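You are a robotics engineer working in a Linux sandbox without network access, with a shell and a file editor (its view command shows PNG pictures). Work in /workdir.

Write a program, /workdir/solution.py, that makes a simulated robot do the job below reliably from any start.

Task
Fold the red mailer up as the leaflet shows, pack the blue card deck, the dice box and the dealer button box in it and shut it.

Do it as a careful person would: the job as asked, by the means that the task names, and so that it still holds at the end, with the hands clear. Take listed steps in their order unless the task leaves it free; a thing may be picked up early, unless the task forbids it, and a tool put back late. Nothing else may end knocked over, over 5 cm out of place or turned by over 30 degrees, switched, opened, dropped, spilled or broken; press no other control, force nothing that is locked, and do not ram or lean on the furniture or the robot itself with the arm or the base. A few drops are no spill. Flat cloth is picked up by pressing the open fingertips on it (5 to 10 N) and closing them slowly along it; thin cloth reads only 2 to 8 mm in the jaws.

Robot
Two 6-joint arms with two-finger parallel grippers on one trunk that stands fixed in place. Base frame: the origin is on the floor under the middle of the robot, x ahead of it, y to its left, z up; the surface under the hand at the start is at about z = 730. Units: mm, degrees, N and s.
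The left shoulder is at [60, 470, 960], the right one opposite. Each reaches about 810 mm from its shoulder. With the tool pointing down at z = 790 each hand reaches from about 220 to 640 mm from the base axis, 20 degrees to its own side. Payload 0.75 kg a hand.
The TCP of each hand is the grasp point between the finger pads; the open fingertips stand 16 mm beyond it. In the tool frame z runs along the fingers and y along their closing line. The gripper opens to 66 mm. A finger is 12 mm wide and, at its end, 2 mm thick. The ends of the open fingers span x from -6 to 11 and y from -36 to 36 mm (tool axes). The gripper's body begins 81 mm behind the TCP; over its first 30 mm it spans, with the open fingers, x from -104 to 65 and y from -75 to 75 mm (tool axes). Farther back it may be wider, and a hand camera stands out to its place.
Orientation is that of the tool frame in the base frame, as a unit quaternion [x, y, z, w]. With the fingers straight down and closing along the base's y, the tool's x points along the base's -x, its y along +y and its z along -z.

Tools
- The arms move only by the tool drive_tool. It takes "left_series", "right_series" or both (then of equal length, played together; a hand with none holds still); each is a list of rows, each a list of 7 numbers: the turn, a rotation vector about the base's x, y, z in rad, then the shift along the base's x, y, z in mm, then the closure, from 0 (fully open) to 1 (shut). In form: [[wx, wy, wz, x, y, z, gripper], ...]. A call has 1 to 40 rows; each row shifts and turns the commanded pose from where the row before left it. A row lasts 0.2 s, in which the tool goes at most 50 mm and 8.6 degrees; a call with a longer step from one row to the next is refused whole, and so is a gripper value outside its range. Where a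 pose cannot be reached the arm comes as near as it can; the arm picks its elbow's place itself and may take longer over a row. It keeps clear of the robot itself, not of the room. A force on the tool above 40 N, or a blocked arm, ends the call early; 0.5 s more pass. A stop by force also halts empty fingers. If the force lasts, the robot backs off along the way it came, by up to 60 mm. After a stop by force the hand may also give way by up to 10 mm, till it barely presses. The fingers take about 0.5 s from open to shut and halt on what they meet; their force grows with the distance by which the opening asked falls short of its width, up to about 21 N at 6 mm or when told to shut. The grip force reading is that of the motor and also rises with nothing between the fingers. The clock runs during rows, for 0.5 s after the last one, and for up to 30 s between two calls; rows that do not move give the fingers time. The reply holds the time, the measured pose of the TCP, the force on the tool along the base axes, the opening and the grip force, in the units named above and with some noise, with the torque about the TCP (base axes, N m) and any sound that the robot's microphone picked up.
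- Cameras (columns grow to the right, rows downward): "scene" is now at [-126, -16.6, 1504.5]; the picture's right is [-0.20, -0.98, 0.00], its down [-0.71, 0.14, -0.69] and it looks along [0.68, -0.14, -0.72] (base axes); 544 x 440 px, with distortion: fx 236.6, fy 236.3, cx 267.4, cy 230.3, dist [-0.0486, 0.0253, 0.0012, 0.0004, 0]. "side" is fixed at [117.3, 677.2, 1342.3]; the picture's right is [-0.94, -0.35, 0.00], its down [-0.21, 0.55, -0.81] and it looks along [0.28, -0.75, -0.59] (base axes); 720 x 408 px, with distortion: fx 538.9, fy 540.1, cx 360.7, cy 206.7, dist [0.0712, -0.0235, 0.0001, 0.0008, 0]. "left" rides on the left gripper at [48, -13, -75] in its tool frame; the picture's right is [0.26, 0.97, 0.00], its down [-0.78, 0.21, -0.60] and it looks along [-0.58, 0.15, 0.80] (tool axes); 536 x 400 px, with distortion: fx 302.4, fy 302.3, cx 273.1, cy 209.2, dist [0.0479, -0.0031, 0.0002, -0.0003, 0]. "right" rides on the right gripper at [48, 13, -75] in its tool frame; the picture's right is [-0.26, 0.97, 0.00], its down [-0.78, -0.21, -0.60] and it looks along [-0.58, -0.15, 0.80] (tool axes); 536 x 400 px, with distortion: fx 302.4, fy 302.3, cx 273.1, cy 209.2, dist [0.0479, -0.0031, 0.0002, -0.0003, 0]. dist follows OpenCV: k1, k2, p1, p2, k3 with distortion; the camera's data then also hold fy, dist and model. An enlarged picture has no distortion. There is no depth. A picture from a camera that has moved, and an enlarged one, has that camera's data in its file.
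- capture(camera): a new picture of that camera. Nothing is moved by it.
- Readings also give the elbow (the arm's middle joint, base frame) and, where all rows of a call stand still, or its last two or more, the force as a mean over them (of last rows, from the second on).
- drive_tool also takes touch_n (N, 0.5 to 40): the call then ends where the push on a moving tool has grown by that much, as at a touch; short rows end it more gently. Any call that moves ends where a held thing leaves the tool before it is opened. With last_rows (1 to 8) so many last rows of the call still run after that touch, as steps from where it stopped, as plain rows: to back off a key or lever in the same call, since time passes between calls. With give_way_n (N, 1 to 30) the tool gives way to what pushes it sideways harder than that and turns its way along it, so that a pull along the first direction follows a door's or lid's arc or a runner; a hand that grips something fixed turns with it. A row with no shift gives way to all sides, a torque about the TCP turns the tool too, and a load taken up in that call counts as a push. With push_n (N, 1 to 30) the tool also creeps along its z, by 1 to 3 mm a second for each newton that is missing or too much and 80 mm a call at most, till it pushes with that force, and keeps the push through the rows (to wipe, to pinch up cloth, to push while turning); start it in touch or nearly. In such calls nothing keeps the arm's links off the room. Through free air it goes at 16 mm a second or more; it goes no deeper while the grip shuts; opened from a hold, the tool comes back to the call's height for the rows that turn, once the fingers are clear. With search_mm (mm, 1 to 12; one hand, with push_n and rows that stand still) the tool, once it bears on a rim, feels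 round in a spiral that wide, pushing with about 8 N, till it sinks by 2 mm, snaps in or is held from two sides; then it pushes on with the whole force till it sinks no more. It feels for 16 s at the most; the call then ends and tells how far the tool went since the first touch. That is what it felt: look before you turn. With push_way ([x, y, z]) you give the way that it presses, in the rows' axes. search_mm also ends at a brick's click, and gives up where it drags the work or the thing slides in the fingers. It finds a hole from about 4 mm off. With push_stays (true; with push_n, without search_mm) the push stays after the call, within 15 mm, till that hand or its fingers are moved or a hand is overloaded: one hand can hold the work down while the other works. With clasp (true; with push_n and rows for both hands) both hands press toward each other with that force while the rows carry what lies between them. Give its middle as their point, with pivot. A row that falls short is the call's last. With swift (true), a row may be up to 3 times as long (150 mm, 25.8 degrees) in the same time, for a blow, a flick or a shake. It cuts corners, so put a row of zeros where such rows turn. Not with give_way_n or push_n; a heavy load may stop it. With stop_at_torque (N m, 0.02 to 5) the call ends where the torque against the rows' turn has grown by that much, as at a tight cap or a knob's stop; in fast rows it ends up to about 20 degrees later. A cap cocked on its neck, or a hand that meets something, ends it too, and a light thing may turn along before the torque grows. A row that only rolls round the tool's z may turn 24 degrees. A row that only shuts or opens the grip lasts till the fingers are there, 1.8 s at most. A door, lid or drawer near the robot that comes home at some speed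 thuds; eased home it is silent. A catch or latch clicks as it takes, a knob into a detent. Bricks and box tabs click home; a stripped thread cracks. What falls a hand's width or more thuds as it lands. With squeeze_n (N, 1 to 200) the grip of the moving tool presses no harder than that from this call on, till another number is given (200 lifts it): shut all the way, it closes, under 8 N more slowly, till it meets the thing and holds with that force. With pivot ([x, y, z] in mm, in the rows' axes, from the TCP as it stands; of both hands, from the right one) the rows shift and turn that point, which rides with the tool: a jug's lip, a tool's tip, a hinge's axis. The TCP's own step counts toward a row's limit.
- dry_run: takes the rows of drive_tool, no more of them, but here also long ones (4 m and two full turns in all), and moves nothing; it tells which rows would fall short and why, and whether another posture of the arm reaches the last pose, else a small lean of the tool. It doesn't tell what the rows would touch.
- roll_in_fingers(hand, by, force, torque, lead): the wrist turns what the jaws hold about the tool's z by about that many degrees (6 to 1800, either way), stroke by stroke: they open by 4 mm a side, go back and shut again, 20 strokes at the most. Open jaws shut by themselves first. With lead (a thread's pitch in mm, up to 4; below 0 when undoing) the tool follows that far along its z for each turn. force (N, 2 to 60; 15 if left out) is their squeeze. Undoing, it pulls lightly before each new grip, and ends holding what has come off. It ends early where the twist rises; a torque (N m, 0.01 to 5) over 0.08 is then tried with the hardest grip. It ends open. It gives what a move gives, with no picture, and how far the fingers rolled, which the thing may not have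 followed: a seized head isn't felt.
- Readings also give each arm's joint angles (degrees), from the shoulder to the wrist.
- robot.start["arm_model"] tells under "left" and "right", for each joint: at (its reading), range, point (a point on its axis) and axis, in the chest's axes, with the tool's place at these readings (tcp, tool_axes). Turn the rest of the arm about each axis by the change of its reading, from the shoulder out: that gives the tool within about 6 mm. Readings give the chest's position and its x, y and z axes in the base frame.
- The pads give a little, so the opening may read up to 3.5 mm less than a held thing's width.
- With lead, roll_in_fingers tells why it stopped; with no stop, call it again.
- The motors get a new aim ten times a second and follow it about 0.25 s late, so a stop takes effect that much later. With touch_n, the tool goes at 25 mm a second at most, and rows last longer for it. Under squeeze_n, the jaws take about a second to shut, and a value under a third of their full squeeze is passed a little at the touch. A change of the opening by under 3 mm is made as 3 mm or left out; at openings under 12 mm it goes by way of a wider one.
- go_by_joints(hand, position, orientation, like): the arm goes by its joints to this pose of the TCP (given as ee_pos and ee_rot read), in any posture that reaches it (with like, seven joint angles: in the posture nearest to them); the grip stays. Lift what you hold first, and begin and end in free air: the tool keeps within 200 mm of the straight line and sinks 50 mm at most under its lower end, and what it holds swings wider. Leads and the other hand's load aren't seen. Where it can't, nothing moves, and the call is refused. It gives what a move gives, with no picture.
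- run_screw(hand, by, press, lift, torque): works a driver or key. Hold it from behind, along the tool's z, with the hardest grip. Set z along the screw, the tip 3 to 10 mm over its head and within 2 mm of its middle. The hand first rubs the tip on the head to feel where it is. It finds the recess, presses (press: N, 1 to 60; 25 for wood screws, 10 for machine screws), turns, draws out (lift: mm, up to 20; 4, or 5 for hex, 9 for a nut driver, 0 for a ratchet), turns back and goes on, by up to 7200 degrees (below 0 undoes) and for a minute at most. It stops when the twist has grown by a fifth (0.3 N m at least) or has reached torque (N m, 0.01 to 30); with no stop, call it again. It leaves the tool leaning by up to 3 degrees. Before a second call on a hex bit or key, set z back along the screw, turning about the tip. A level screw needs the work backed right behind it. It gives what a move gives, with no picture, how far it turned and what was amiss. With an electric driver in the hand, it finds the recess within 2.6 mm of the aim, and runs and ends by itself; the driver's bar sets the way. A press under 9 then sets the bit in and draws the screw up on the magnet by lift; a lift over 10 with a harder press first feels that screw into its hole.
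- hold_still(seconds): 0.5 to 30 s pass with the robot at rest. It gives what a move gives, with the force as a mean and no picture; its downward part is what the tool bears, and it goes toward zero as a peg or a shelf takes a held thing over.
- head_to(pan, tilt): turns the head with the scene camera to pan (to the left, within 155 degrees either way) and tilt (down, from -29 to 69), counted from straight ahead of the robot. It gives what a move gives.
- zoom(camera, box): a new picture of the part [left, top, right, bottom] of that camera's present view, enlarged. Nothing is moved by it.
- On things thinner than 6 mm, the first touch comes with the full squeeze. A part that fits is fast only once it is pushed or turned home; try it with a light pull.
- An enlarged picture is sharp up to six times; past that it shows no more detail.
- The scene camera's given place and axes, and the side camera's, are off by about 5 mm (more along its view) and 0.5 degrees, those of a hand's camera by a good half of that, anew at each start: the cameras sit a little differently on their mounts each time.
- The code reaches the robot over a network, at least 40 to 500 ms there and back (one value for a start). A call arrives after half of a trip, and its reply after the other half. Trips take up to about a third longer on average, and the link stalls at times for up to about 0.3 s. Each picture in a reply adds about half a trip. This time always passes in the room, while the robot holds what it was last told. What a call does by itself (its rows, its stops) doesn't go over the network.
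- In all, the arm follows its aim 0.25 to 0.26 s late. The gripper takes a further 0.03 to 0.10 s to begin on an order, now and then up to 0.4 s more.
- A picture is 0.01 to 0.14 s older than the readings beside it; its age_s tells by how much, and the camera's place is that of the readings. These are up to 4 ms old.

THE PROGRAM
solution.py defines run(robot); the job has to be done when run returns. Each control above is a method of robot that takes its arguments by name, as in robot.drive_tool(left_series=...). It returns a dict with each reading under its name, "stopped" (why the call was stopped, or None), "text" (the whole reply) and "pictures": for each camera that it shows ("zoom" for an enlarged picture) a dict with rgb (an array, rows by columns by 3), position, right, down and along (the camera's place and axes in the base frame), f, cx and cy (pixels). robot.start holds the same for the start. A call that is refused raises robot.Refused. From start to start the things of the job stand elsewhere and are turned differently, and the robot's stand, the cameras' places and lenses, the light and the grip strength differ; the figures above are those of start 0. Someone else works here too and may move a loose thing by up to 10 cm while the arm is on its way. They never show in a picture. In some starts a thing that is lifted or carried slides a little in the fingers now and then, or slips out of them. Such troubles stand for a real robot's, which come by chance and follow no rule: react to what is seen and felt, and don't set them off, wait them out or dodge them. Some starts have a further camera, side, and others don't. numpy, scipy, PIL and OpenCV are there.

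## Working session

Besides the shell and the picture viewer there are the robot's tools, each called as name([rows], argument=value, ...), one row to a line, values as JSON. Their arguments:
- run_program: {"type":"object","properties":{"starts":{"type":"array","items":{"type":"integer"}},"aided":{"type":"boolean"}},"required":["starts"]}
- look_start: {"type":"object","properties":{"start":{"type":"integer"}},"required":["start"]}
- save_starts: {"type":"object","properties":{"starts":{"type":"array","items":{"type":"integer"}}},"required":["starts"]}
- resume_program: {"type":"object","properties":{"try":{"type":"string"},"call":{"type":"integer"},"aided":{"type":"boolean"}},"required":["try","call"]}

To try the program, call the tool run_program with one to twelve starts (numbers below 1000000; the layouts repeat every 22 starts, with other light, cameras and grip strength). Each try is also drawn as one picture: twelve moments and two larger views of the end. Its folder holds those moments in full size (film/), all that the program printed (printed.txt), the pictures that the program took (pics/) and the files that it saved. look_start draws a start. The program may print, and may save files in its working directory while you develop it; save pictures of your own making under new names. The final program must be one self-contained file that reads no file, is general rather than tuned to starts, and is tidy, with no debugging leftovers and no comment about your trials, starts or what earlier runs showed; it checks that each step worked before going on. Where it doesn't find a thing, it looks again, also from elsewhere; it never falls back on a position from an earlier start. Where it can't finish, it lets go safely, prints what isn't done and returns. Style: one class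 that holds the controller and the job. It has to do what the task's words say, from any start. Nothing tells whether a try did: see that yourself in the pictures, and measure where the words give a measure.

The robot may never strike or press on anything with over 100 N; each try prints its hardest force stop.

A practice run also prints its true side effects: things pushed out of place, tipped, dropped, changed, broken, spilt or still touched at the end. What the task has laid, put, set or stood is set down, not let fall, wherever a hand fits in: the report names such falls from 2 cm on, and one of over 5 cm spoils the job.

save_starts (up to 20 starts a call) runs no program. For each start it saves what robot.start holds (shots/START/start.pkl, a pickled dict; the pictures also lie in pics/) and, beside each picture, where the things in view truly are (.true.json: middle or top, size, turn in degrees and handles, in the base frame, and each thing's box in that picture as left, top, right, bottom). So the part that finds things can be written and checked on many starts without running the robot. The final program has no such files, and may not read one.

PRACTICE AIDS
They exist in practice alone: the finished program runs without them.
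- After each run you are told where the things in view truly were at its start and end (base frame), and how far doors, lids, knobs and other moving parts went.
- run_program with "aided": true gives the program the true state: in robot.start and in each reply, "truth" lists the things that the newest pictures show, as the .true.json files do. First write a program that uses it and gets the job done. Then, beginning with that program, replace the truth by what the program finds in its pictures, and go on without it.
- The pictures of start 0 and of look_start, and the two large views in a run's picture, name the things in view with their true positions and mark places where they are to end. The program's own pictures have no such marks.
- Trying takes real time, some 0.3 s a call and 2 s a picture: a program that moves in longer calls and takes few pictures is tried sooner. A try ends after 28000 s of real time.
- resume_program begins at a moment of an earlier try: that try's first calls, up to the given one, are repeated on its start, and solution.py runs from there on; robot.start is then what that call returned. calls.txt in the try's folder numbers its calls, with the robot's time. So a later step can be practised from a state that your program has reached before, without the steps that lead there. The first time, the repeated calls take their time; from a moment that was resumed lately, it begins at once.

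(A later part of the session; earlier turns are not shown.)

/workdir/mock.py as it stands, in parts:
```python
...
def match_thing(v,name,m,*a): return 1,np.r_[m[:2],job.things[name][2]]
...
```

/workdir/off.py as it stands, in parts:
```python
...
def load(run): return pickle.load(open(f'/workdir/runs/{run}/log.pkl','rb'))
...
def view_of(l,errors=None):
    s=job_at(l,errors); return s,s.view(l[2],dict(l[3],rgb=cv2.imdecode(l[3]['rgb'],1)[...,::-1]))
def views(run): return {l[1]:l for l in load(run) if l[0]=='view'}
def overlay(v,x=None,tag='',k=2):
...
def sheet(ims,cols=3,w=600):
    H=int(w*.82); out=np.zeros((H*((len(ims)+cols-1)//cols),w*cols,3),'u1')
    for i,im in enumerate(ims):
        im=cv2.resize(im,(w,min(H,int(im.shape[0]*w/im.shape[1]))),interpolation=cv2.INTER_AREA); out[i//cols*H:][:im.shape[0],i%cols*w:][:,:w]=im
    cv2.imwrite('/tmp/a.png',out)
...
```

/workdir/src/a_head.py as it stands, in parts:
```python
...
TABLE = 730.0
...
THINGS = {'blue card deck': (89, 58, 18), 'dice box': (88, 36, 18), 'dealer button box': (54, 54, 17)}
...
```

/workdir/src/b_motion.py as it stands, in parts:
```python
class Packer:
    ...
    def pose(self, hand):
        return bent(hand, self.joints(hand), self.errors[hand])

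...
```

```bash
cd /workdir; cat rs.sh lg.py off.py mk.py xp.py sub.py; ls; ls tries 2>/dev/null | tail -20
```

```text
#!/bin/bash
# rs.sh RUN [FIRSTCALL] : short report
awk -v f=${2:-0} '{n=$1; if($1=="!!")n=$2; if(n+0>=f || $1=="==" || $1=="FAILED" || /Error/) print}' runs/$1/say.txt | grep -v -e '^left \[' -e '^right \[' -e '^scene \[' -e found -e 'look hover' -e '^blank' -e '^  File' | sed -e 's/ look / /' -e 's/\[ */[/g' -e 's/  */ /g' -e 's/approached as far as the arm can//' | cut -c1-200
"""lg.py RUN FIRST LAST [creases]"""
from off import *
a,b=int(sys.argv[2]),int(sys.argv[3]); want=sys.argv[4].split(',') if len(sys.argv)>4 else None
I=lambda v:','.join(f'{x:.0f}' for x in v); last=None; box=None
for l in load(sys.argv[1]):
    if l[0]!='move': continue
    x=l[5]; last=x.copy() if last is None else last
    if a<=l[1]<=b:
        o=f'{l[1]} {l[2]}'
        if np.isfinite(x[0]) and (box is None or np.abs(x[:3]-box).max()>1.5): o+=f' box {I(x[:3])}'; box=x[:3]
        o+=' '+' '.join(f'{n}={v:.0f}' for n,v,w in zip(SHORT,x[3:],last[3:]) if np.isfinite(v) and ((n in want) if want else not abs(v-w)<2))
        for h,(tip,miss,F,w,q,moved) in l[7].items():
            if moved: o+=f' | {h[0]} {I(tip)} m {I(miss)} F {I(F@rot_z(np.radians(l[6][2])))} w{w:.0f}'
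        print(o)
    last=np.where(np.isfinite(x),x,last)
"""Offline tools: replay of logged views."""
import glob,pickle,sys,time
RESUME=LAST=None
exec(compile(''.join(open(f).read() for f in sorted(glob.glob('/workdir/src/?_*.py')))+open('/workdir/src/dev_tail.py').read(),'solution.py','exec'))
def load(run): return pickle.load(open(f'/workdir/runs/{run}/log.pkl','rb'))
def job_at(l,errors=None):
    s=Packer.__new__(Packer); s.__dict__.update(pickle.loads(l[4])); s.now=l[5]
    if errors is not None: s.errors=errors
    return s
def view_of(l,errors=None):
    s=job_at(l,errors); return s,s.view(l[2],dict(l[3],rgb=cv2.imdecode(l[3]['rgb'],1)[...,::-1]))
def views(run): return {l[1]:l for l in load(run) if l[0]=='view'}
def overlay(v,x=None,tag='',k=2):
    im=v['rgb'].clip(0,255).astype('u1')[...,::-1].copy(); im=cv2.resize(im,None,fx=k,fy=k,interpolation=cv2.INTER_CUBIC)
    c=cv2.resize((v['clear']>.5).astype('u1'),None,fx=k,fy=k,interpolation=cv2.INTER_NEAREST); cv2.drawContours(im,cv2.findContours(c,cv2.RETR_LIST,cv2.CHAIN_APPROX_NONE)[0],-1,(255,120,0),1)
    if x is not None:
        _,at,_,seen=draw_mailer(v,x); pc,tg,nm,_=match_edges(v,x,1,4); P=lambda p:tuple(np.round(np.clip(p,-9e3,9e3)*k+(k-1)/2).astype(int).tolist())
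        for p in project(v,at[seen]): cv2.circle(im,P(p),1,(0,255,255),-1)
        for p in tg: cv2.circle(im,P(p),1,(0,255,0),-1)
    cv2.putText(im,str(tag),(8,28),0,1,(255,255,255),2)
    return im
def sheet(ims,cols=3,w=600):
    H=int(w*.82); out=np.zeros((H*((len(ims)+cols-1)//cols),w*cols,3),'u1')
    for i,im in enumerate(ims):
        im=cv2.resize(im,(w,min(H,int(im.shape[0]*w/im.shape[1]))),interpolation=cv2.INTER_AREA); out[i//cols*H:][:im.shape[0],i%cols*w:][:,:w]=im
    cv2.imwrite('/tmp/a.png',out)
if __name__=='__main__':
    V=views(sys.argv[1]); ims=[]
    for c in sys.argv[2:]:
        l=V[int(c)]; s,v=view_of(l); nxt=[m for m in load(sys.argv[1]) if m[0]=='move' and m[1]>int(c)]
        ims.append(overlay(v,nxt[0][6] if nxt else s.state,c))
    sheet(ims,min(3,len(ims)),600 if len(ims)>2 else 800)
"""mk.py final | mk.py dev [LAST] | mk.py RUN STAGE [LAST]"""
import sys,pickle,glob
a=sys.argv[1:]; text=''.join(open(f).read() for f in sorted(glob.glob('src/?_*.py')))
if a[0]!='final':
    res=None
    if a[0]!='dev':
        l=[l for l in pickle.load(open(f'runs/{a[0]}/log.pkl','rb')) if l[0]=='stage' and l[2]==int(a[1])][0]; res=(l[2],l[1],l[3]); print('call',l[1],'clock',l[4]); a=a[1:]
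    text+=f'\nRESUME={res!r}\nLAST={int(a[1]) if len(a)>1 else None}\n'+open('src/dev_tail.py').read()
open('solution.py','w').write(text)
"""xp.py RUN STAGE FILE : dev build resumed at a stage, with FILE's experiment(s) run instead of the plan"""
import sys,subprocess
subprocess.run(['python','mk.py',*sys.argv[1:3]])
open('solution.py','a').write('\n'+open(sys.argv[3]).read()+'''
def run(robot):
    s = Dev(robot); first, s.robot.calls, blob = RESUME; s.__dict__.update(pickle.loads(blob))
    try: experiment(s)
    except Exception: s.say(traceback.format_exc()[-700:])
    pickle.dump(s.log, open('log.pkl', 'wb'))
''')
import glob
def sub(a,b):
    hits=[p for p in glob.glob('/workdir/src/*.py') if a in open(p).read()]
    assert len(hits)==1 and open(hits[0]).read().count(a)==1,(hits,a)
    t=open(hits[0]).read(); open(hits[0],'w').write(t.replace(a,b))
def put(name,text):
    """replace the method/function `name` by text"""
    import re
    for p in glob.glob('/workdir/src/?_*.py'):
        t=open(p).read(); m=re.search(r'^( {0,4})def '+name+r'\(',t,re.M)
        if m:
            e=re.search(r'\n+(?=^ {0,%d}\S)|\n*\Z'%len(m[1]),t[m.end():],re.M); end=m.end()+e.start()
            open(p,'w').write(t[:m.start()]+text.strip('\n')+t[end:]); return
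    raise KeyError(name)
ba.py
core.py
dev.py
kin.py
lg.py
mk.py
mock.py
mont.py
off.py
old
pics
rs.sh
runs
shots
solution.py
src
start0
sub.py
vis0.py
x
xp.py
```

```bash
cd /workdir && cat runs/057_start2/say.txt | cut -c1-200 | sed -n 1,60p; python lg.py 057_start2 40 100 | cut -c1-200; python - <<'E'
from off import *
print([(k,l[2]) for k,l in views('057_start2').items() if 40<k<110])
E
```

```text
== 0 finding the mailer call 0 real 0
left [ 1.7  0.2 -0.1 -4.  -1.6  2.1 -0.   0.  -0.  -0.3 -0.2 -0. ] [-1.  -2.  -2.8 -0.4 -1.7  3.8] [-0.3  0.1 -0. ]
right [ 0.2  0.3 -0.1 -3.   0.2 -4.4  0.   0.   0.2 -0.3 -0.1 -0. ] [ 0.4  1.2  1.1 -1.3  1.6  3.9] [-0.   0.3 -0.2]
scene [4.9 7.1 2.6] [-0.2  0.7 -0.7]
blank True [296.4  -8.   28.9] true [296.  -7.  30.]
left [ 1.7  0.1 -0.1 -4.  -1.5  2.1 -0.   0.  -0.  -0.3 -0.2 -0.1] [-1.  -2.  -2.9 -0.4 -1.8  3.6] [-0.4  0.1 -0. ]
right [ 0.2  0.3 -0.2 -3.   0.2 -4.3  0.   0.   0.2 -0.3 -0.1 -0. ] [ 0.4  1.3  1.  -1.2  1.5  3.8] [-0.   0.3 -0.2]
scene [5.3 5.8 2.9] [-0.1  0.7 -0.6]
blank True [296.5  -7.8  28.9] true [296.  -7.  30.]
== 1 clearing the table call 37 real 57
38 found blue card deck [462.6 237.  130. ] ([459.0, 239.0, 739.0], 41.0, 0)
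39 found dice box [ 394.1 -291.1    4. ] ([395.0, -288.0, 739.0], 5.0, 0)
40 found dealer button box [ 573.2 -318.    62. ] ([574.0, -313.0, 738.0], 63.0, 0)
  !! 49 goto 552 ['stopped in row 10 (left hand): the held thing left the tool; the commanded pose is now the measured one']
54 found blue card deck [518.5 333.  164. ] ([515.0, 336.0, 739.0], 75.0, 0)
55 found dice box [ 394.1 -291.1    4. ] ([395.0, -288.0, 739.0], 5.0, 0)
56 found dealer button box [ 573.2 -318.    62. ] ([574.0, -313.0, 738.0], 63.0, 0)
70 found blue card deck [541.5 396.    0. ] ([537.0, 400.0, 739.0], 90.0, 0)
71 found dice box [ 394.1 -291.1    4. ] ([395.0, -288.0, 739.0], 5.0, 0)
72 found dealer button box [ 573.2 -318.    62. ] ([574.0, -313.0, 738.0], 63.0, 0)
81 found blue card deck [541.5 396.    0. ] ([537.0, 400.0, 739.0], 90.0, 0)
82 found dice box [ 394.1 -291.1    4. ] ([395.0, -288.0, 739.0], 5.0, 0)
83 found dealer button box [ 573.2 -318.    62. ] ([574.0, -313.0, 738.0], 63.0, 0)
92 found blue card deck [541.5 396.    0. ] ([537.0, 400.0, 739.0], 90.0, 0)
93 found dice box [ 394.1 -291.1    4. ] ([395.0, -288.0, 739.0], 5.0, 0)
94 found dealer button box [ 573.2 -318.    62. ] ([574.0, -313.0, 738.0], 63.0, 0)
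104 found blue card deck [541.5 396.    0. ] ([537.0, 400.0, 739.0], 90.0, 0)
105 found dice box [ 394.1 -291.1    4. ] ([395.0, -288.0, 739.0], 5.0, 0)
106 found dealer button box [ 573.2 -318.    62. ] ([574.0, -313.0, 738.0], 63.0, 0)
115 found blue card deck [541.5 396.    0. ] ([537.0, 400.0, 739.0], 90.0, 0)
116 found dice box [ 394.1 -291.1    4. ] ([395.0, -288.0, 739.0], 5.0, 0)
117 found dealer button box [ 573.2 -318.    62. ] ([574.0, -313.0, 738.0], 63.0, 0)
126 found blue card deck [541.5 396.    0. ] ([537.0, 400.0, 739.0], 90.0, 0)
127 found dice box [ 394.1 -291.1    4. ] ([395.0, -288.0, 739.0], 5.0, 0)
128 found dealer button box [ 573.2 -318.    62. ] ([574.0, -313.0, 738.0], 63.0, 0)
135 found blue card deck [541.5 396.    0. ] ([537.0, 400.0, 739.0], 90.0, 0)
136 found dice box [ 394.1 -291.1    4. ] ([395.0, -288.0, 739.0], 5.0, 0)
137 found dealer button box [ 573.2 -318.    62. ] ([574.0, -313.0, 738.0], 63.0, 0)
145 found blue card deck [541.5 396.    0. ] ([537.0, 400.0, 739.0], 90.0, 0)
146 found dice box [ 394.1 -291.1    4. ] ([395.0, -288.0, 739.0], 5.0, 0)
147 found dealer button box [ 573.2 -318.    62. ] ([574.0, -313.0, 738.0], 63.0, 0)
FAILED Traceback (most recent call last):
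  File "solution.py", line 1606, in work
    s.persist(step)
    ~~~~~~~~~^^^^^^
  File "solution.py", line 1511, in persist
    raise RuntimeError('no attempt worked')
RuntimeError: no attempt worked

41 pick box 296,-7,30  | l 258,172,104 m 1,2,-1 F -5,7,1 w66
43 pick  | l 259,148,42 m -1,-1,-0 F -6,8,3 w66
45 pick  | l 262,134,26 m -0,-1,-1 F -5,8,2 w66
46 pick  | l 262,135,4 m -1,-0,-0 F -5,7,3 w66
47 pick  | l 263,134,4 m 0,-1,-0 F -4,6,2 w57
48 pick  | l 263,134,19 m 1,-1,-1 F 2,-3,-6 w57
50 move  | l 409,238,35 m -1,-1,-1 F -1,0,3 w0
50 clear_table  | l 409,238,35 m -1,-1,-1 F -1,0,3 w0
51 clear_table  | l 407,240,3 m -3,0,-1 F -4,3,3 w0
52 release  | l 410,242,43 m -1,2,-2 F -0,-0,-5 w66
53 retire  | l 202,357,185 m 2,1,1 F 4,-5,0 w66
57 pick  | l 325,223,103 m -4,2,-2 F -6,6,0 w66
58 pick  | l 331,219,105 m 2,-1,0 F -8,6,-0 w66
60 pick  | l 346,204,43 m -0,0,1 F -7,6,2 w66
62 pick  | l 357,193,27 m -0,0,-0 F -7,7,4 w66
63 pick  | l 359,191,4 m 1,-1,0 F -7,5,3 w66
64 pick  | l 360,191,4 m 3,-1,0 F -4,4,5 w57
65 pick  | l 359,193,17 m 1,0,-3 F 2,-2,-7 w57
66 clear_table  | l 411,244,34 m 0,4,-2 F -8,6,1 w57
67 clear_table  | l 409,234,4 m -1,-5,0 F -8,6,3 w57
68 release  | l 410,235,43 m -0,-5,-2 F -1,-0,-5 w66
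69 retire  | l 202,349,185 m 2,-6,1 F 6,-4,1 w66
73 pick  | r -78,-286,102 m -3,-1,-3 F -8,-1,1 w58
75 pick  | r -60,-289,45 m 1,0,3 F -8,1,2 w58
76 pick  | r -59,-290,41 m 3,-1,-1 F 1,1,3 w58
77 pick  | r -62,-290,42 m -1,-0,-0 F 6,-0,-5 w58
79 release  | r -61,-290,92 m 0,-1,0 F -1,1,-5 w58
80 retire  | r -183,-347,185 m 3,-2,1 F 8,-0,-1 w58
84 pick  | r -75,-283,105 m -1,1,0 F -8,-1,1 w58
86 pick  | r -62,-292,44 m -1,-3,2 F -8,1,3 w58
87 pick  | r -60,-289,40 m 1,1,-2 F -8,-1,3 w58
88 pick  | r -60,-290,44 m 1,0,2 F 7,-0,-5 w58
90 release  | r -62,-290,91 m -1,0,-1 F -1,0,-5 w58
91 retire  | r -188,-342,184 m -1,3,-0 F 8,1,1 w58
95 pick  | r -78,-282,101 m -3,3,-4 F -7,0,0 w58
96 pick  | r -73,-286,108 m 2,-2,3 F -1,1,-6 w58
98 pick  | r -63,-289,40 m -1,0,-2 F -8,1,2 w58
99 pick  | r -58,-290,43 m 3,-0,1 F 9,-0,-4 w58
100 pick  | r -63,-290,42 m -2,-0,0 F 4,-0,1 w58
[(42, 'left'), (44, 'left'), (54, 'scene'), (55, 'scene'), (56, 'scene'), (59, 'left'), (61, 'left'), (70, 'scene'), (71, 'scene'), (72, 'scene'), (74, 'right'), (78, 'right'), (81, 'scene'), (82, 'scene'), (83, 'scene'), (85, 'right'), (89, 'right'), (92, 'scene'), (93, 'scene'), (94, 'scene'), (97, 'right'), (101, 'right'), (104, 'scene'), (105, 'scene'), (106, 'scene'), (108, 'right')]
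```

```bash
cd /workdir && python - <<'E'
from off import *
ims=[]
for run,cs in (('057_start2',(42,44,74,78,89)),):
    V=views(run)
    for c in cs:
        s,v=view_of(V[c]); ims.append(overlay(v,None,c))
        for name in THINGS:
            x,y,b=s.things[name]
            t=[t for t in V[c][6] if t['name']==name]
            if t and np.linalg.norm(s.pose(v['camera'])[0][:2]-[x,y])<80: print(c,name,match_thing(v,name,np.array([x,y,TABLE+THINGS[name][2]]),14,1,b+np.arange(-9,10,1.5)),t[0]['centre'],t[0]['yaw'])
sheet(ims,3,600)
E
```

```text
42 blue card deck (0.8143320679664612, array([461.2, 237.1, 130. ])) [459.0, 239.0, 739.0] 41.0
44 blue card deck (0.761368453502655, array([461.2, 237.1, 130. ])) [459.0, 239.0, 739.0] 41.0
74 dice box (0.6452099084854126, array([ 393. , -290.1,    4. ])) [395.0, -288.0, 739.0] 5.0
78 dice box (0.593434751033783, array([ 392.9, -289.1,    5.5])) [395.0, -288.0, 739.0] 5.0
89 dice box (0.5889610052108765, array([ 392.9, -289.2,    5.5])) [395.0, -288.0, 739.0] 5.0
```

View /tmp/a.png

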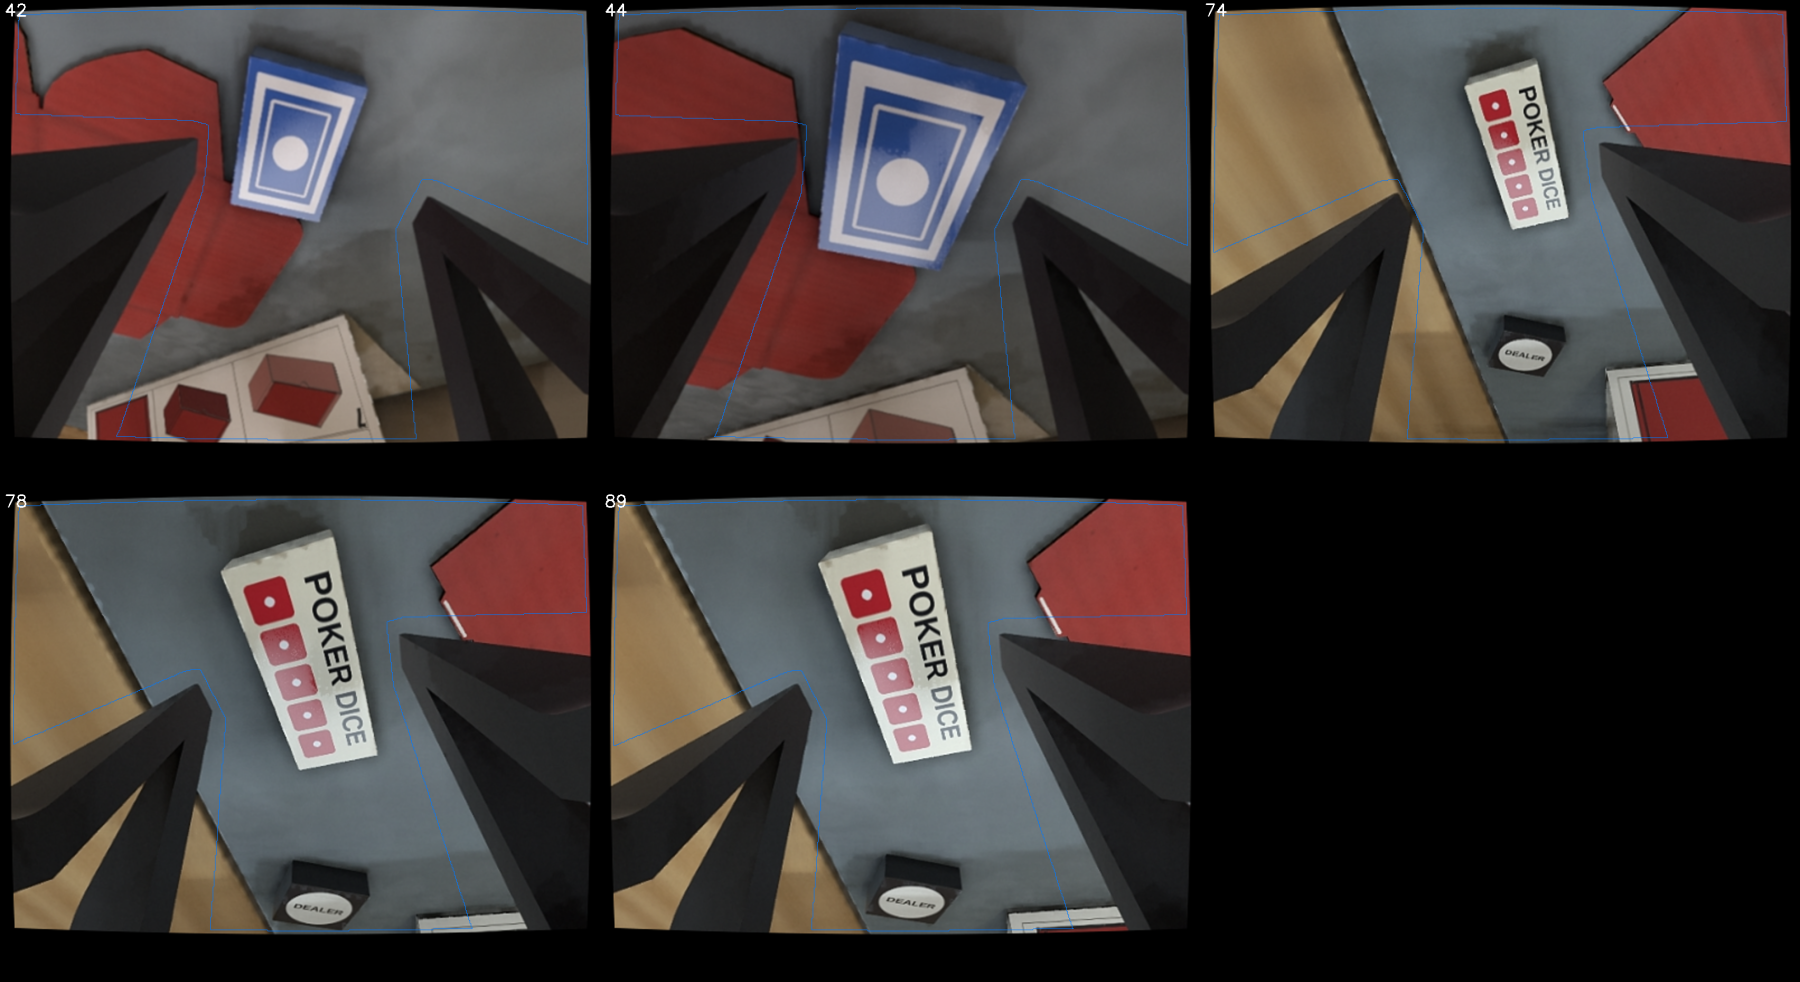

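```bash
cd /workdir && sed -n 10,60p runs/057_start6/say.txt | cut -c1-170 | grep -v 'card deck'; python lg.py 057_start6 57 110 | cut -c1-200; python - <<'E'
from off import *
print([(k,l[2]) for k,l in views('057_start6').items() if 40<k<160 and l[2]!='scene'])
E
```

```text
== 1 clearing the table call 37 real 51
39 found dice box [ 528.6 -327.8   84. ] ([528.0, -331.0, 739.0], 83.0, 0)
40 found dealer button box [ 401.7 -406.9   24. ] ([400.0, -409.0, 738.0], 23.0, 0)
56 found dice box [ 528.6 -327.8   84. ] ([528.0, -331.0, 739.0], 83.0, 0)
57 found dealer button box [ 401.7 -406.9   24. ] ([400.0, -409.0, 738.0], 23.0, 0)
  !! 67 goto 552 ['stopped in row 4 (right hand): the held thing left the tool; the commanded pose is now the measured one']
73 found dice box [ 528.6 -327.8   84. ] ([528.0, -331.0, 739.0], 83.0, 0)
74 found dealer button box [ 399.5 -407.1   32. ] ([397.0, -409.0, 738.0], 30.0, 0)
82 found dice box [ 528.6 -327.8   84. ] ([528.0, -331.0, 739.0], 83.0, 0)
83 found dealer button box [ 481.9 -406.9   30. ] ([480.0, -410.0, 738.0], 30.0, 0)
97 found dice box [ 528.6 -327.8   84. ] ([528.0, -331.0, 739.0], 83.0, 0)
98 found dealer button box [ 478.8 -408.6   26. ] ([478.0, -411.0, 738.0], 27.0, 0)
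110 found dice box [ 528.6 -327.8   84. ] ([528.0, -331.0, 739.0], 83.0, 0)
111 found dealer button box [ 476.  -406.4   24. ] ([475.0, -409.0, 738.0], 23.0, 0)
117 found dice box [ 528.6 -327.8   84. ] ([528.0, -331.0, 739.0], 83.0, 0)
118 found dealer button box [ 476.  -406.4   24. ] ([475.0, -409.0, 738.0], 23.0, 0)
124 found dice box [ 528.6 -327.8   84. ] ([528.0, -331.0, 739.0], 83.0, 0)
125 found dealer button box [ 476.  -406.4   24. ] ([475.0, -409.0, 738.0], 23.0, 0)
131 found dice box [ 528.6 -327.8   84. ] ([528.0, -331.0, 739.0], 83.0, 0)
132 found dealer button box [ 476.  -406.4   24. ] ([475.0, -409.0, 738.0], 23.0, 0)
144 found dice box [ 528.6 -327.8   84. ] ([528.0, -331.0, 739.0], 83.0, 0)
145 found dealer button box [ 476.2 -404.2   20. ] ([475.0, -407.0, 738.0], 20.0, 0)
  !! 154 goto 552 ['stopped in row 5 (right hand): the held thing left the tool; the commanded pose is now the measured one']
FAILED Traceback (most recent call last):
  File "solution.py", line 1606, in work
    s.persist(step)
    ~~~~~~~~~^^^^^^
  File "solution.py", line 1511, in persist
    raise RuntimeError('no attempt worked')
RuntimeError: no attempt worked

58 pick box 277,-158,30  | r -46,-276,104 m -2,1,-1 F -6,3,1 w66
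60 pick  | r -29,-283,44 m -1,-1,2 F -6,1,3 w66
61 pick  | r -27,-282,42 m 1,-0,-0 F -6,1,3 w66
63 pick  | r -18,-282,27 m 1,-0,-0 F -7,1,1 w66
64 pick  | r -20,-279,3 m -1,2,-1 F -2,0,4 w66
65 pick  | r -20,-280,3 m -1,2,-1 F 1,-1,4 w57
66 pick  | r -19,-279,19 m -1,2,-1 F 5,-1,-6 w57
68 move  | r 80,-381,37 m -1,2,1 F -9,5,2 w0
68 clear_table  | r 80,-381,37 m -1,2,1 F -9,5,2 w0
69 clear_table  | r 80,-386,3 m -1,-2,-1 F -9,4,3 w0
70 release  | r 80,-385,42 m -1,-2,-3 F 0,1,-6 w66
71 retire  | r -101,-224,182 m 2,-1,-2 F 7,-3,-0 w66
75 pick  | r -48,-280,102 m -1,0,-3 F -6,3,1 w66
77 pick  | r -31,-284,43 m 0,-1,1 F -6,2,2 w66
79 release  | r -29,-281,92 m 2,1,0 F -1,-0,-6 w66
80 retire  | r -101,-225,185 m 2,-2,1 F 7,-3,1 w66
84 pick  | r 24,-321,105 m -1,0,-0 F -7,4,1 w66
86 pick  | r 43,-321,44 m 2,-0,2 F -8,2,2 w66
87 pick  | r 43,-321,41 m 2,-1,-1 F -0,-1,3 w66
89 pick  | r 48,-321,27 m -2,1,0 F -8,3,4 w66
90 pick  | r 51,-321,26 m 0,1,-1 F -9,3,4 w66
91 pick  | r 51,-321,5 m 1,1,1 F -8,3,4 w66
92 pick  | r 54,-323,5 m 3,-1,1 F -3,3,3 w58
93 pick  | r 50,-322,19 m -1,0,-1 F -0,-0,-6 w58
94 release  | r 51,-322,44 m 1,0,-1 F -1,1,-6 w66
95 retire  | r -102,-225,184 m 1,-2,0 F 6,-3,1 w66
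99 pick  | r 21,-318,105 m 0,1,-0 F -8,6,-0 w66
101 pick  | r 37,-321,43 m -1,-1,1 F -9,2,2 w66
103 pick  | r 49,-322,27 m 1,-0,0 F -8,2,2 w66
104 pick  | r 49,-321,5 m 1,0,1 F 0,-1,3 w66
105 pick  | r 49,-320,5 m 1,1,1 F -4,2,6 w58
106 pick  | r 50,-319,19 m 1,2,-1 F 9,-3,-6 w58
107 release  | r 48,-318,43 m 0,3,-2 F -0,0,-6 w66
108 retire  | r -103,-224,184 m 0,-1,0 F 6,-3,-1 w66
[(42, 'left'), (44, 'left'), (59, 'right'), (62, 'right'), (76, 'right'), (78, 'right'), (85, 'right'), (88, 'right'), (100, 'right'), (102, 'right'), (113, 'right'), (120, 'right'), (127, 'right'), (134, 'right'), (136, 'right'), (147, 'right'), (149, 'right')]
```

```bash
cd /workdir && python - <<'E'
import json,glob
for k in range(20):
    f=sorted(glob.glob(f'shots/{k}/pics/*scene*.true.json'))
    if not f: continue
    T=json.load(open(f[0])); T=T if isinstance(T,list) else T.get('things',T)
    if k==0: print([t['name'] for t in T]); 
    print(k,[(t['name'][:6],t.get('size'),t['centre'],t.get('yaw')) for t in T if t['name'] in('blue card deck','dice box','dealer button box')])
E
python - <<'E'
import sys; sys.path.insert(0,'/workdir')
from off import *
ims=[]
V=views('057_start6')
for c in (59,62,76,78,85,88,113,120,134):
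    s,v=view_of(V[c]); ims.append(overlay(v,None,c)); name='dealer button box'
    x,y,b=s.things[name]
    t=[t for t in V[c][6] if t['name']==name]
    print(c,match_thing(v,name,np.array([x,y,TABLE+THINGS[name][2]]),14,1,b+np.arange(-9,10,1.5)),t and (t[0]['centre'],t[0]['yaw']))
sheet(ims,3,600)
E
```

```text
['red mailer', 'blue card deck', 'red mailer inside', 'dice box', 'dealer button box', 'red mailer left back ear', 'red mailer left outer wall', 'red mailer left wall top', 'red mailer left inner wall', 'red mailer back wall', 'red mailer left front ear', 'red mailer left lid wing', 'red mailer right inner wall', 'red mailer right wall top', 'red mailer right back ear', 'red mailer right outer wall']
0 [('blue c', [58.0, 89.0, 18.0], [551.0, 270.0, 739.0], -101.0), ('dice b', [88.0, 36.0, 18.0], [527.0, -207.0, 739.0], 27.0), ('dealer', [54.0, 54.0, 17.0], [532.0, -305.0, 738.0], 78.0)]
1 [('blue c', [58.0, 89.0, 18.0], [550.0, 213.0, 739.0], 22.0), ('dice b', [88.0, 36.0, 18.0], [581.0, -295.0, 739.0], 27.0), ('dealer', [54.0, 54.0, 17.0], [440.0, -313.0, 738.0], -1.0)]
2 [('blue c', [58.0, 89.0, 18.0], [459.0, 239.0, 739.0], 41.0), ('dice b', [88.0, 36.0, 18.0], [395.0, -288.0, 739.0], 5.0), ('dealer', [54.0, 54.0, 17.0], [574.0, -313.0, 738.0], 63.0)]
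3 [('blue c', [58.0, 89.0, 18.0], [435.0, 97.0, 739.0], 102.0), ('dice b', [88.0, 36.0, 18.0], [556.0, -379.0, 739.0], 164.0), ('dealer', [54.0, 54.0, 17.0], [379.0, -431.0, 738.0], 155.0)]
4 [('blue c', [58.0, 89.0, 18.0], [570.0, 262.0, 739.0], -48.0), ('dice b', [88.0, 36.0, 18.0], [559.0, -289.0, 739.0], 116.0), ('dealer', [54.0, 54.0, 17.0], [305.0, -308.0, 738.0], 23.0)]
5 [('blue c', [58.0, 89.0, 18.0], [526.0, 190.0, 739.0], 115.0), ('dice b', [88.0, 36.0, 18.0], [440.0, -354.0, 739.0], 151.0), ('dealer', [54.0, 54.0, 17.0], [477.0, -251.0, 738.0], 68.0)]
6 [('blue c', [58.0, 89.0, 18.0], [453.0, 101.0, 739.0], 60.0), ('dice b', [88.0, 36.0, 18.0], [528.0, -331.0, 739.0], 83.0), ('dealer', [54.0, 54.0, 17.0], [400.0, -409.0, 738.0], 23.0)]
7 [('blue c', [58.0, 89.0, 18.0], [563.0, 269.0, 739.0], 141.0), ('dice b', [88.0, 36.0, 18.0], [571.0, -299.0, 739.0], -64.0), ('dealer', [54.0, 54.0, 17.0], [320.0, -342.0, 738.0], 137.0)]
8 [('blue c', [58.0, 89.0, 18.0], [434.0, 261.0, 739.0], 104.0), ('dice b', [88.0, 36.0, 18.0], [487.0, -166.0, 739.0], 102.0), ('dealer', [54.0, 54.0, 17.0], [425.0, -296.0, 738.0], -20.0)]
9 [('blue c', [58.0, 89.0, 18.0], [426.0, 323.0, 739.0], 162.0), ('dice b', [88.0, 36.0, 18.0], [346.0, -286.0, 739.0], 135.0), ('dealer', [54.0, 54.0, 17.0], [517.0, -264.0, 738.0], -175.0)]
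10 [('blue c', [58.0, 89.0, 18.0], [513.0, 92.0, 739.0], 106.0), ('dice b', [88.0, 36.0, 18.0], [549.0, -316.0, 739.0], -57.0), ('dealer', [54.0, 54.0, 17.0], [404.0, -350.0, 738.0], -47.0)]
11 [('blue c', [58.0, 89.0, 18.0], [434.0, 173.0, 739.0], 160.0), ('dice b', [88.0, 36.0, 18.0], [400.0, -391.0, 739.0], 131.0), ('dealer', [54.0, 54.0, 17.0], [581.0, -332.0, 738.0], -90.0)]
12 [('blue c', [58.0, 89.0, 18.0], [515.0, 314.0, 739.0], -142.0), ('dice b', [88.0, 36.0, 18.0], [431.0, -311.0, 739.0], 71.0), ('dealer', [54.0, 54.0, 17.0], [515.0, -197.0, 738.0], -17.0)]
13 [('blue c', [58.0, 89.0, 18.0], [526.0, 313.0, 739.0], 139.0), ('dice b', [88.0, 36.0, 18.0], [535.0, -213.0, 739.0], 64.0), ('dealer', [54.0, 54.0, 17.0], [489.0, -314.0, 738.0], 135.0)]
14 [('blue c', [58.0, 89.0, 18.0], [464.0, 213.0, 739.0], -22.0), ('dice b', [88.0, 36.0, 18.0], [441.0, -311.0, 739.0], 18.0), ('dealer', [54.0, 54.0, 17.0], [558.0, -305.0, 738.0], 117.0)]
15 [('blue c', [58.0, 89.0, 18.0], [450.0, 235.0, 739.0], -122.0), ('dice b', [88.0, 36.0, 18.0], [361.0, -277.0, 739.0], -62.0), ('dealer', [54.0, 54.0, 17.0], [531.0, -345.0, 738.0], -123.0)]
16 [('blue c', [58.0, 89.0, 18.0], [555.0, 157.0, 739.0], 20.0), ('dice b', [88.0, 36.0, 18.0], [526.0, -262.0, 739.0], 161.0), ('dealer', [54.0, 54.0, 17.0], [515.0, -362.0, 738.0], -150.0)]
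17 [('blue c', [58.0, 89.0, 18.0], [546.0, 266.0, 739.0], 8.0), ('dice b', [88.0, 36.0, 18.0], [546.0, -264.0, 739.0], 163.0), ('dealer', [54.0, 54.0, 17.0], [442.0, -244.0, 738.0], 76.0)]
18 [('blue c', [58.0, 89.0, 18.0], [513.0, 262.0, 739.0], 125.0), ('dice b', [88.0, 36.0, 18.0], [578.0, -252.0, 739.0], -34.0), ('dealer', [54.0, 54.0, 17.0], [402.0, -305.0, 738.0], -48.0)]
19 [('blue c', [58.0, 89.0, 18.0], [499.0, 248.0, 739.0], 144.0), ('dice b', [88.0, 36.0, 18.0], [516.0, -279.0, 739.0], 40.0), ('dealer', [54.0, 54.0, 17.0], [425.0, -334.0, 738.0], 93.0)]
59 (0.830535888671875, array([ 403.1, -407.1,   33. ])) ([400.0, -409.0, 738.0], 23.0)
62 (0.8280534744262695, array([ 402.3, -407.7,   36. ])) ([400.0, -409.0, 738.0], 23.0)
76 (0.8778368830680847, array([ 400.1, -407.8,   41. ])) ([397.0, -409.0, 738.0], 30.0)
78 (0.5578370094299316, array([ 394.3, -404.5,   33.5])) ([480.0, -410.0, 738.0], 30.0)
85 (0.8462041616439819, array([ 483.2, -407.4,   21. ])) ([480.0, -410.0, 738.0], 30.0)
88 (0.8431034088134766, array([ 482.2, -407.6,   12. ])) ([480.0, -410.0, 738.0], 30.0)
113 (0.8120012283325195, array([ 477. , -406.1,   15. ])) ([475.0, -409.0, 738.0], 23.0)
120 (0.8193483352661133, array([ 477. , -406.1,   15. ])) ([475.0, -409.0, 738.0], 23.0)
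134 (0.8268271088600159, array([ 477. , -406.1,   15. ])) ([475.0, -409.0, 738.0], 23.0)
```

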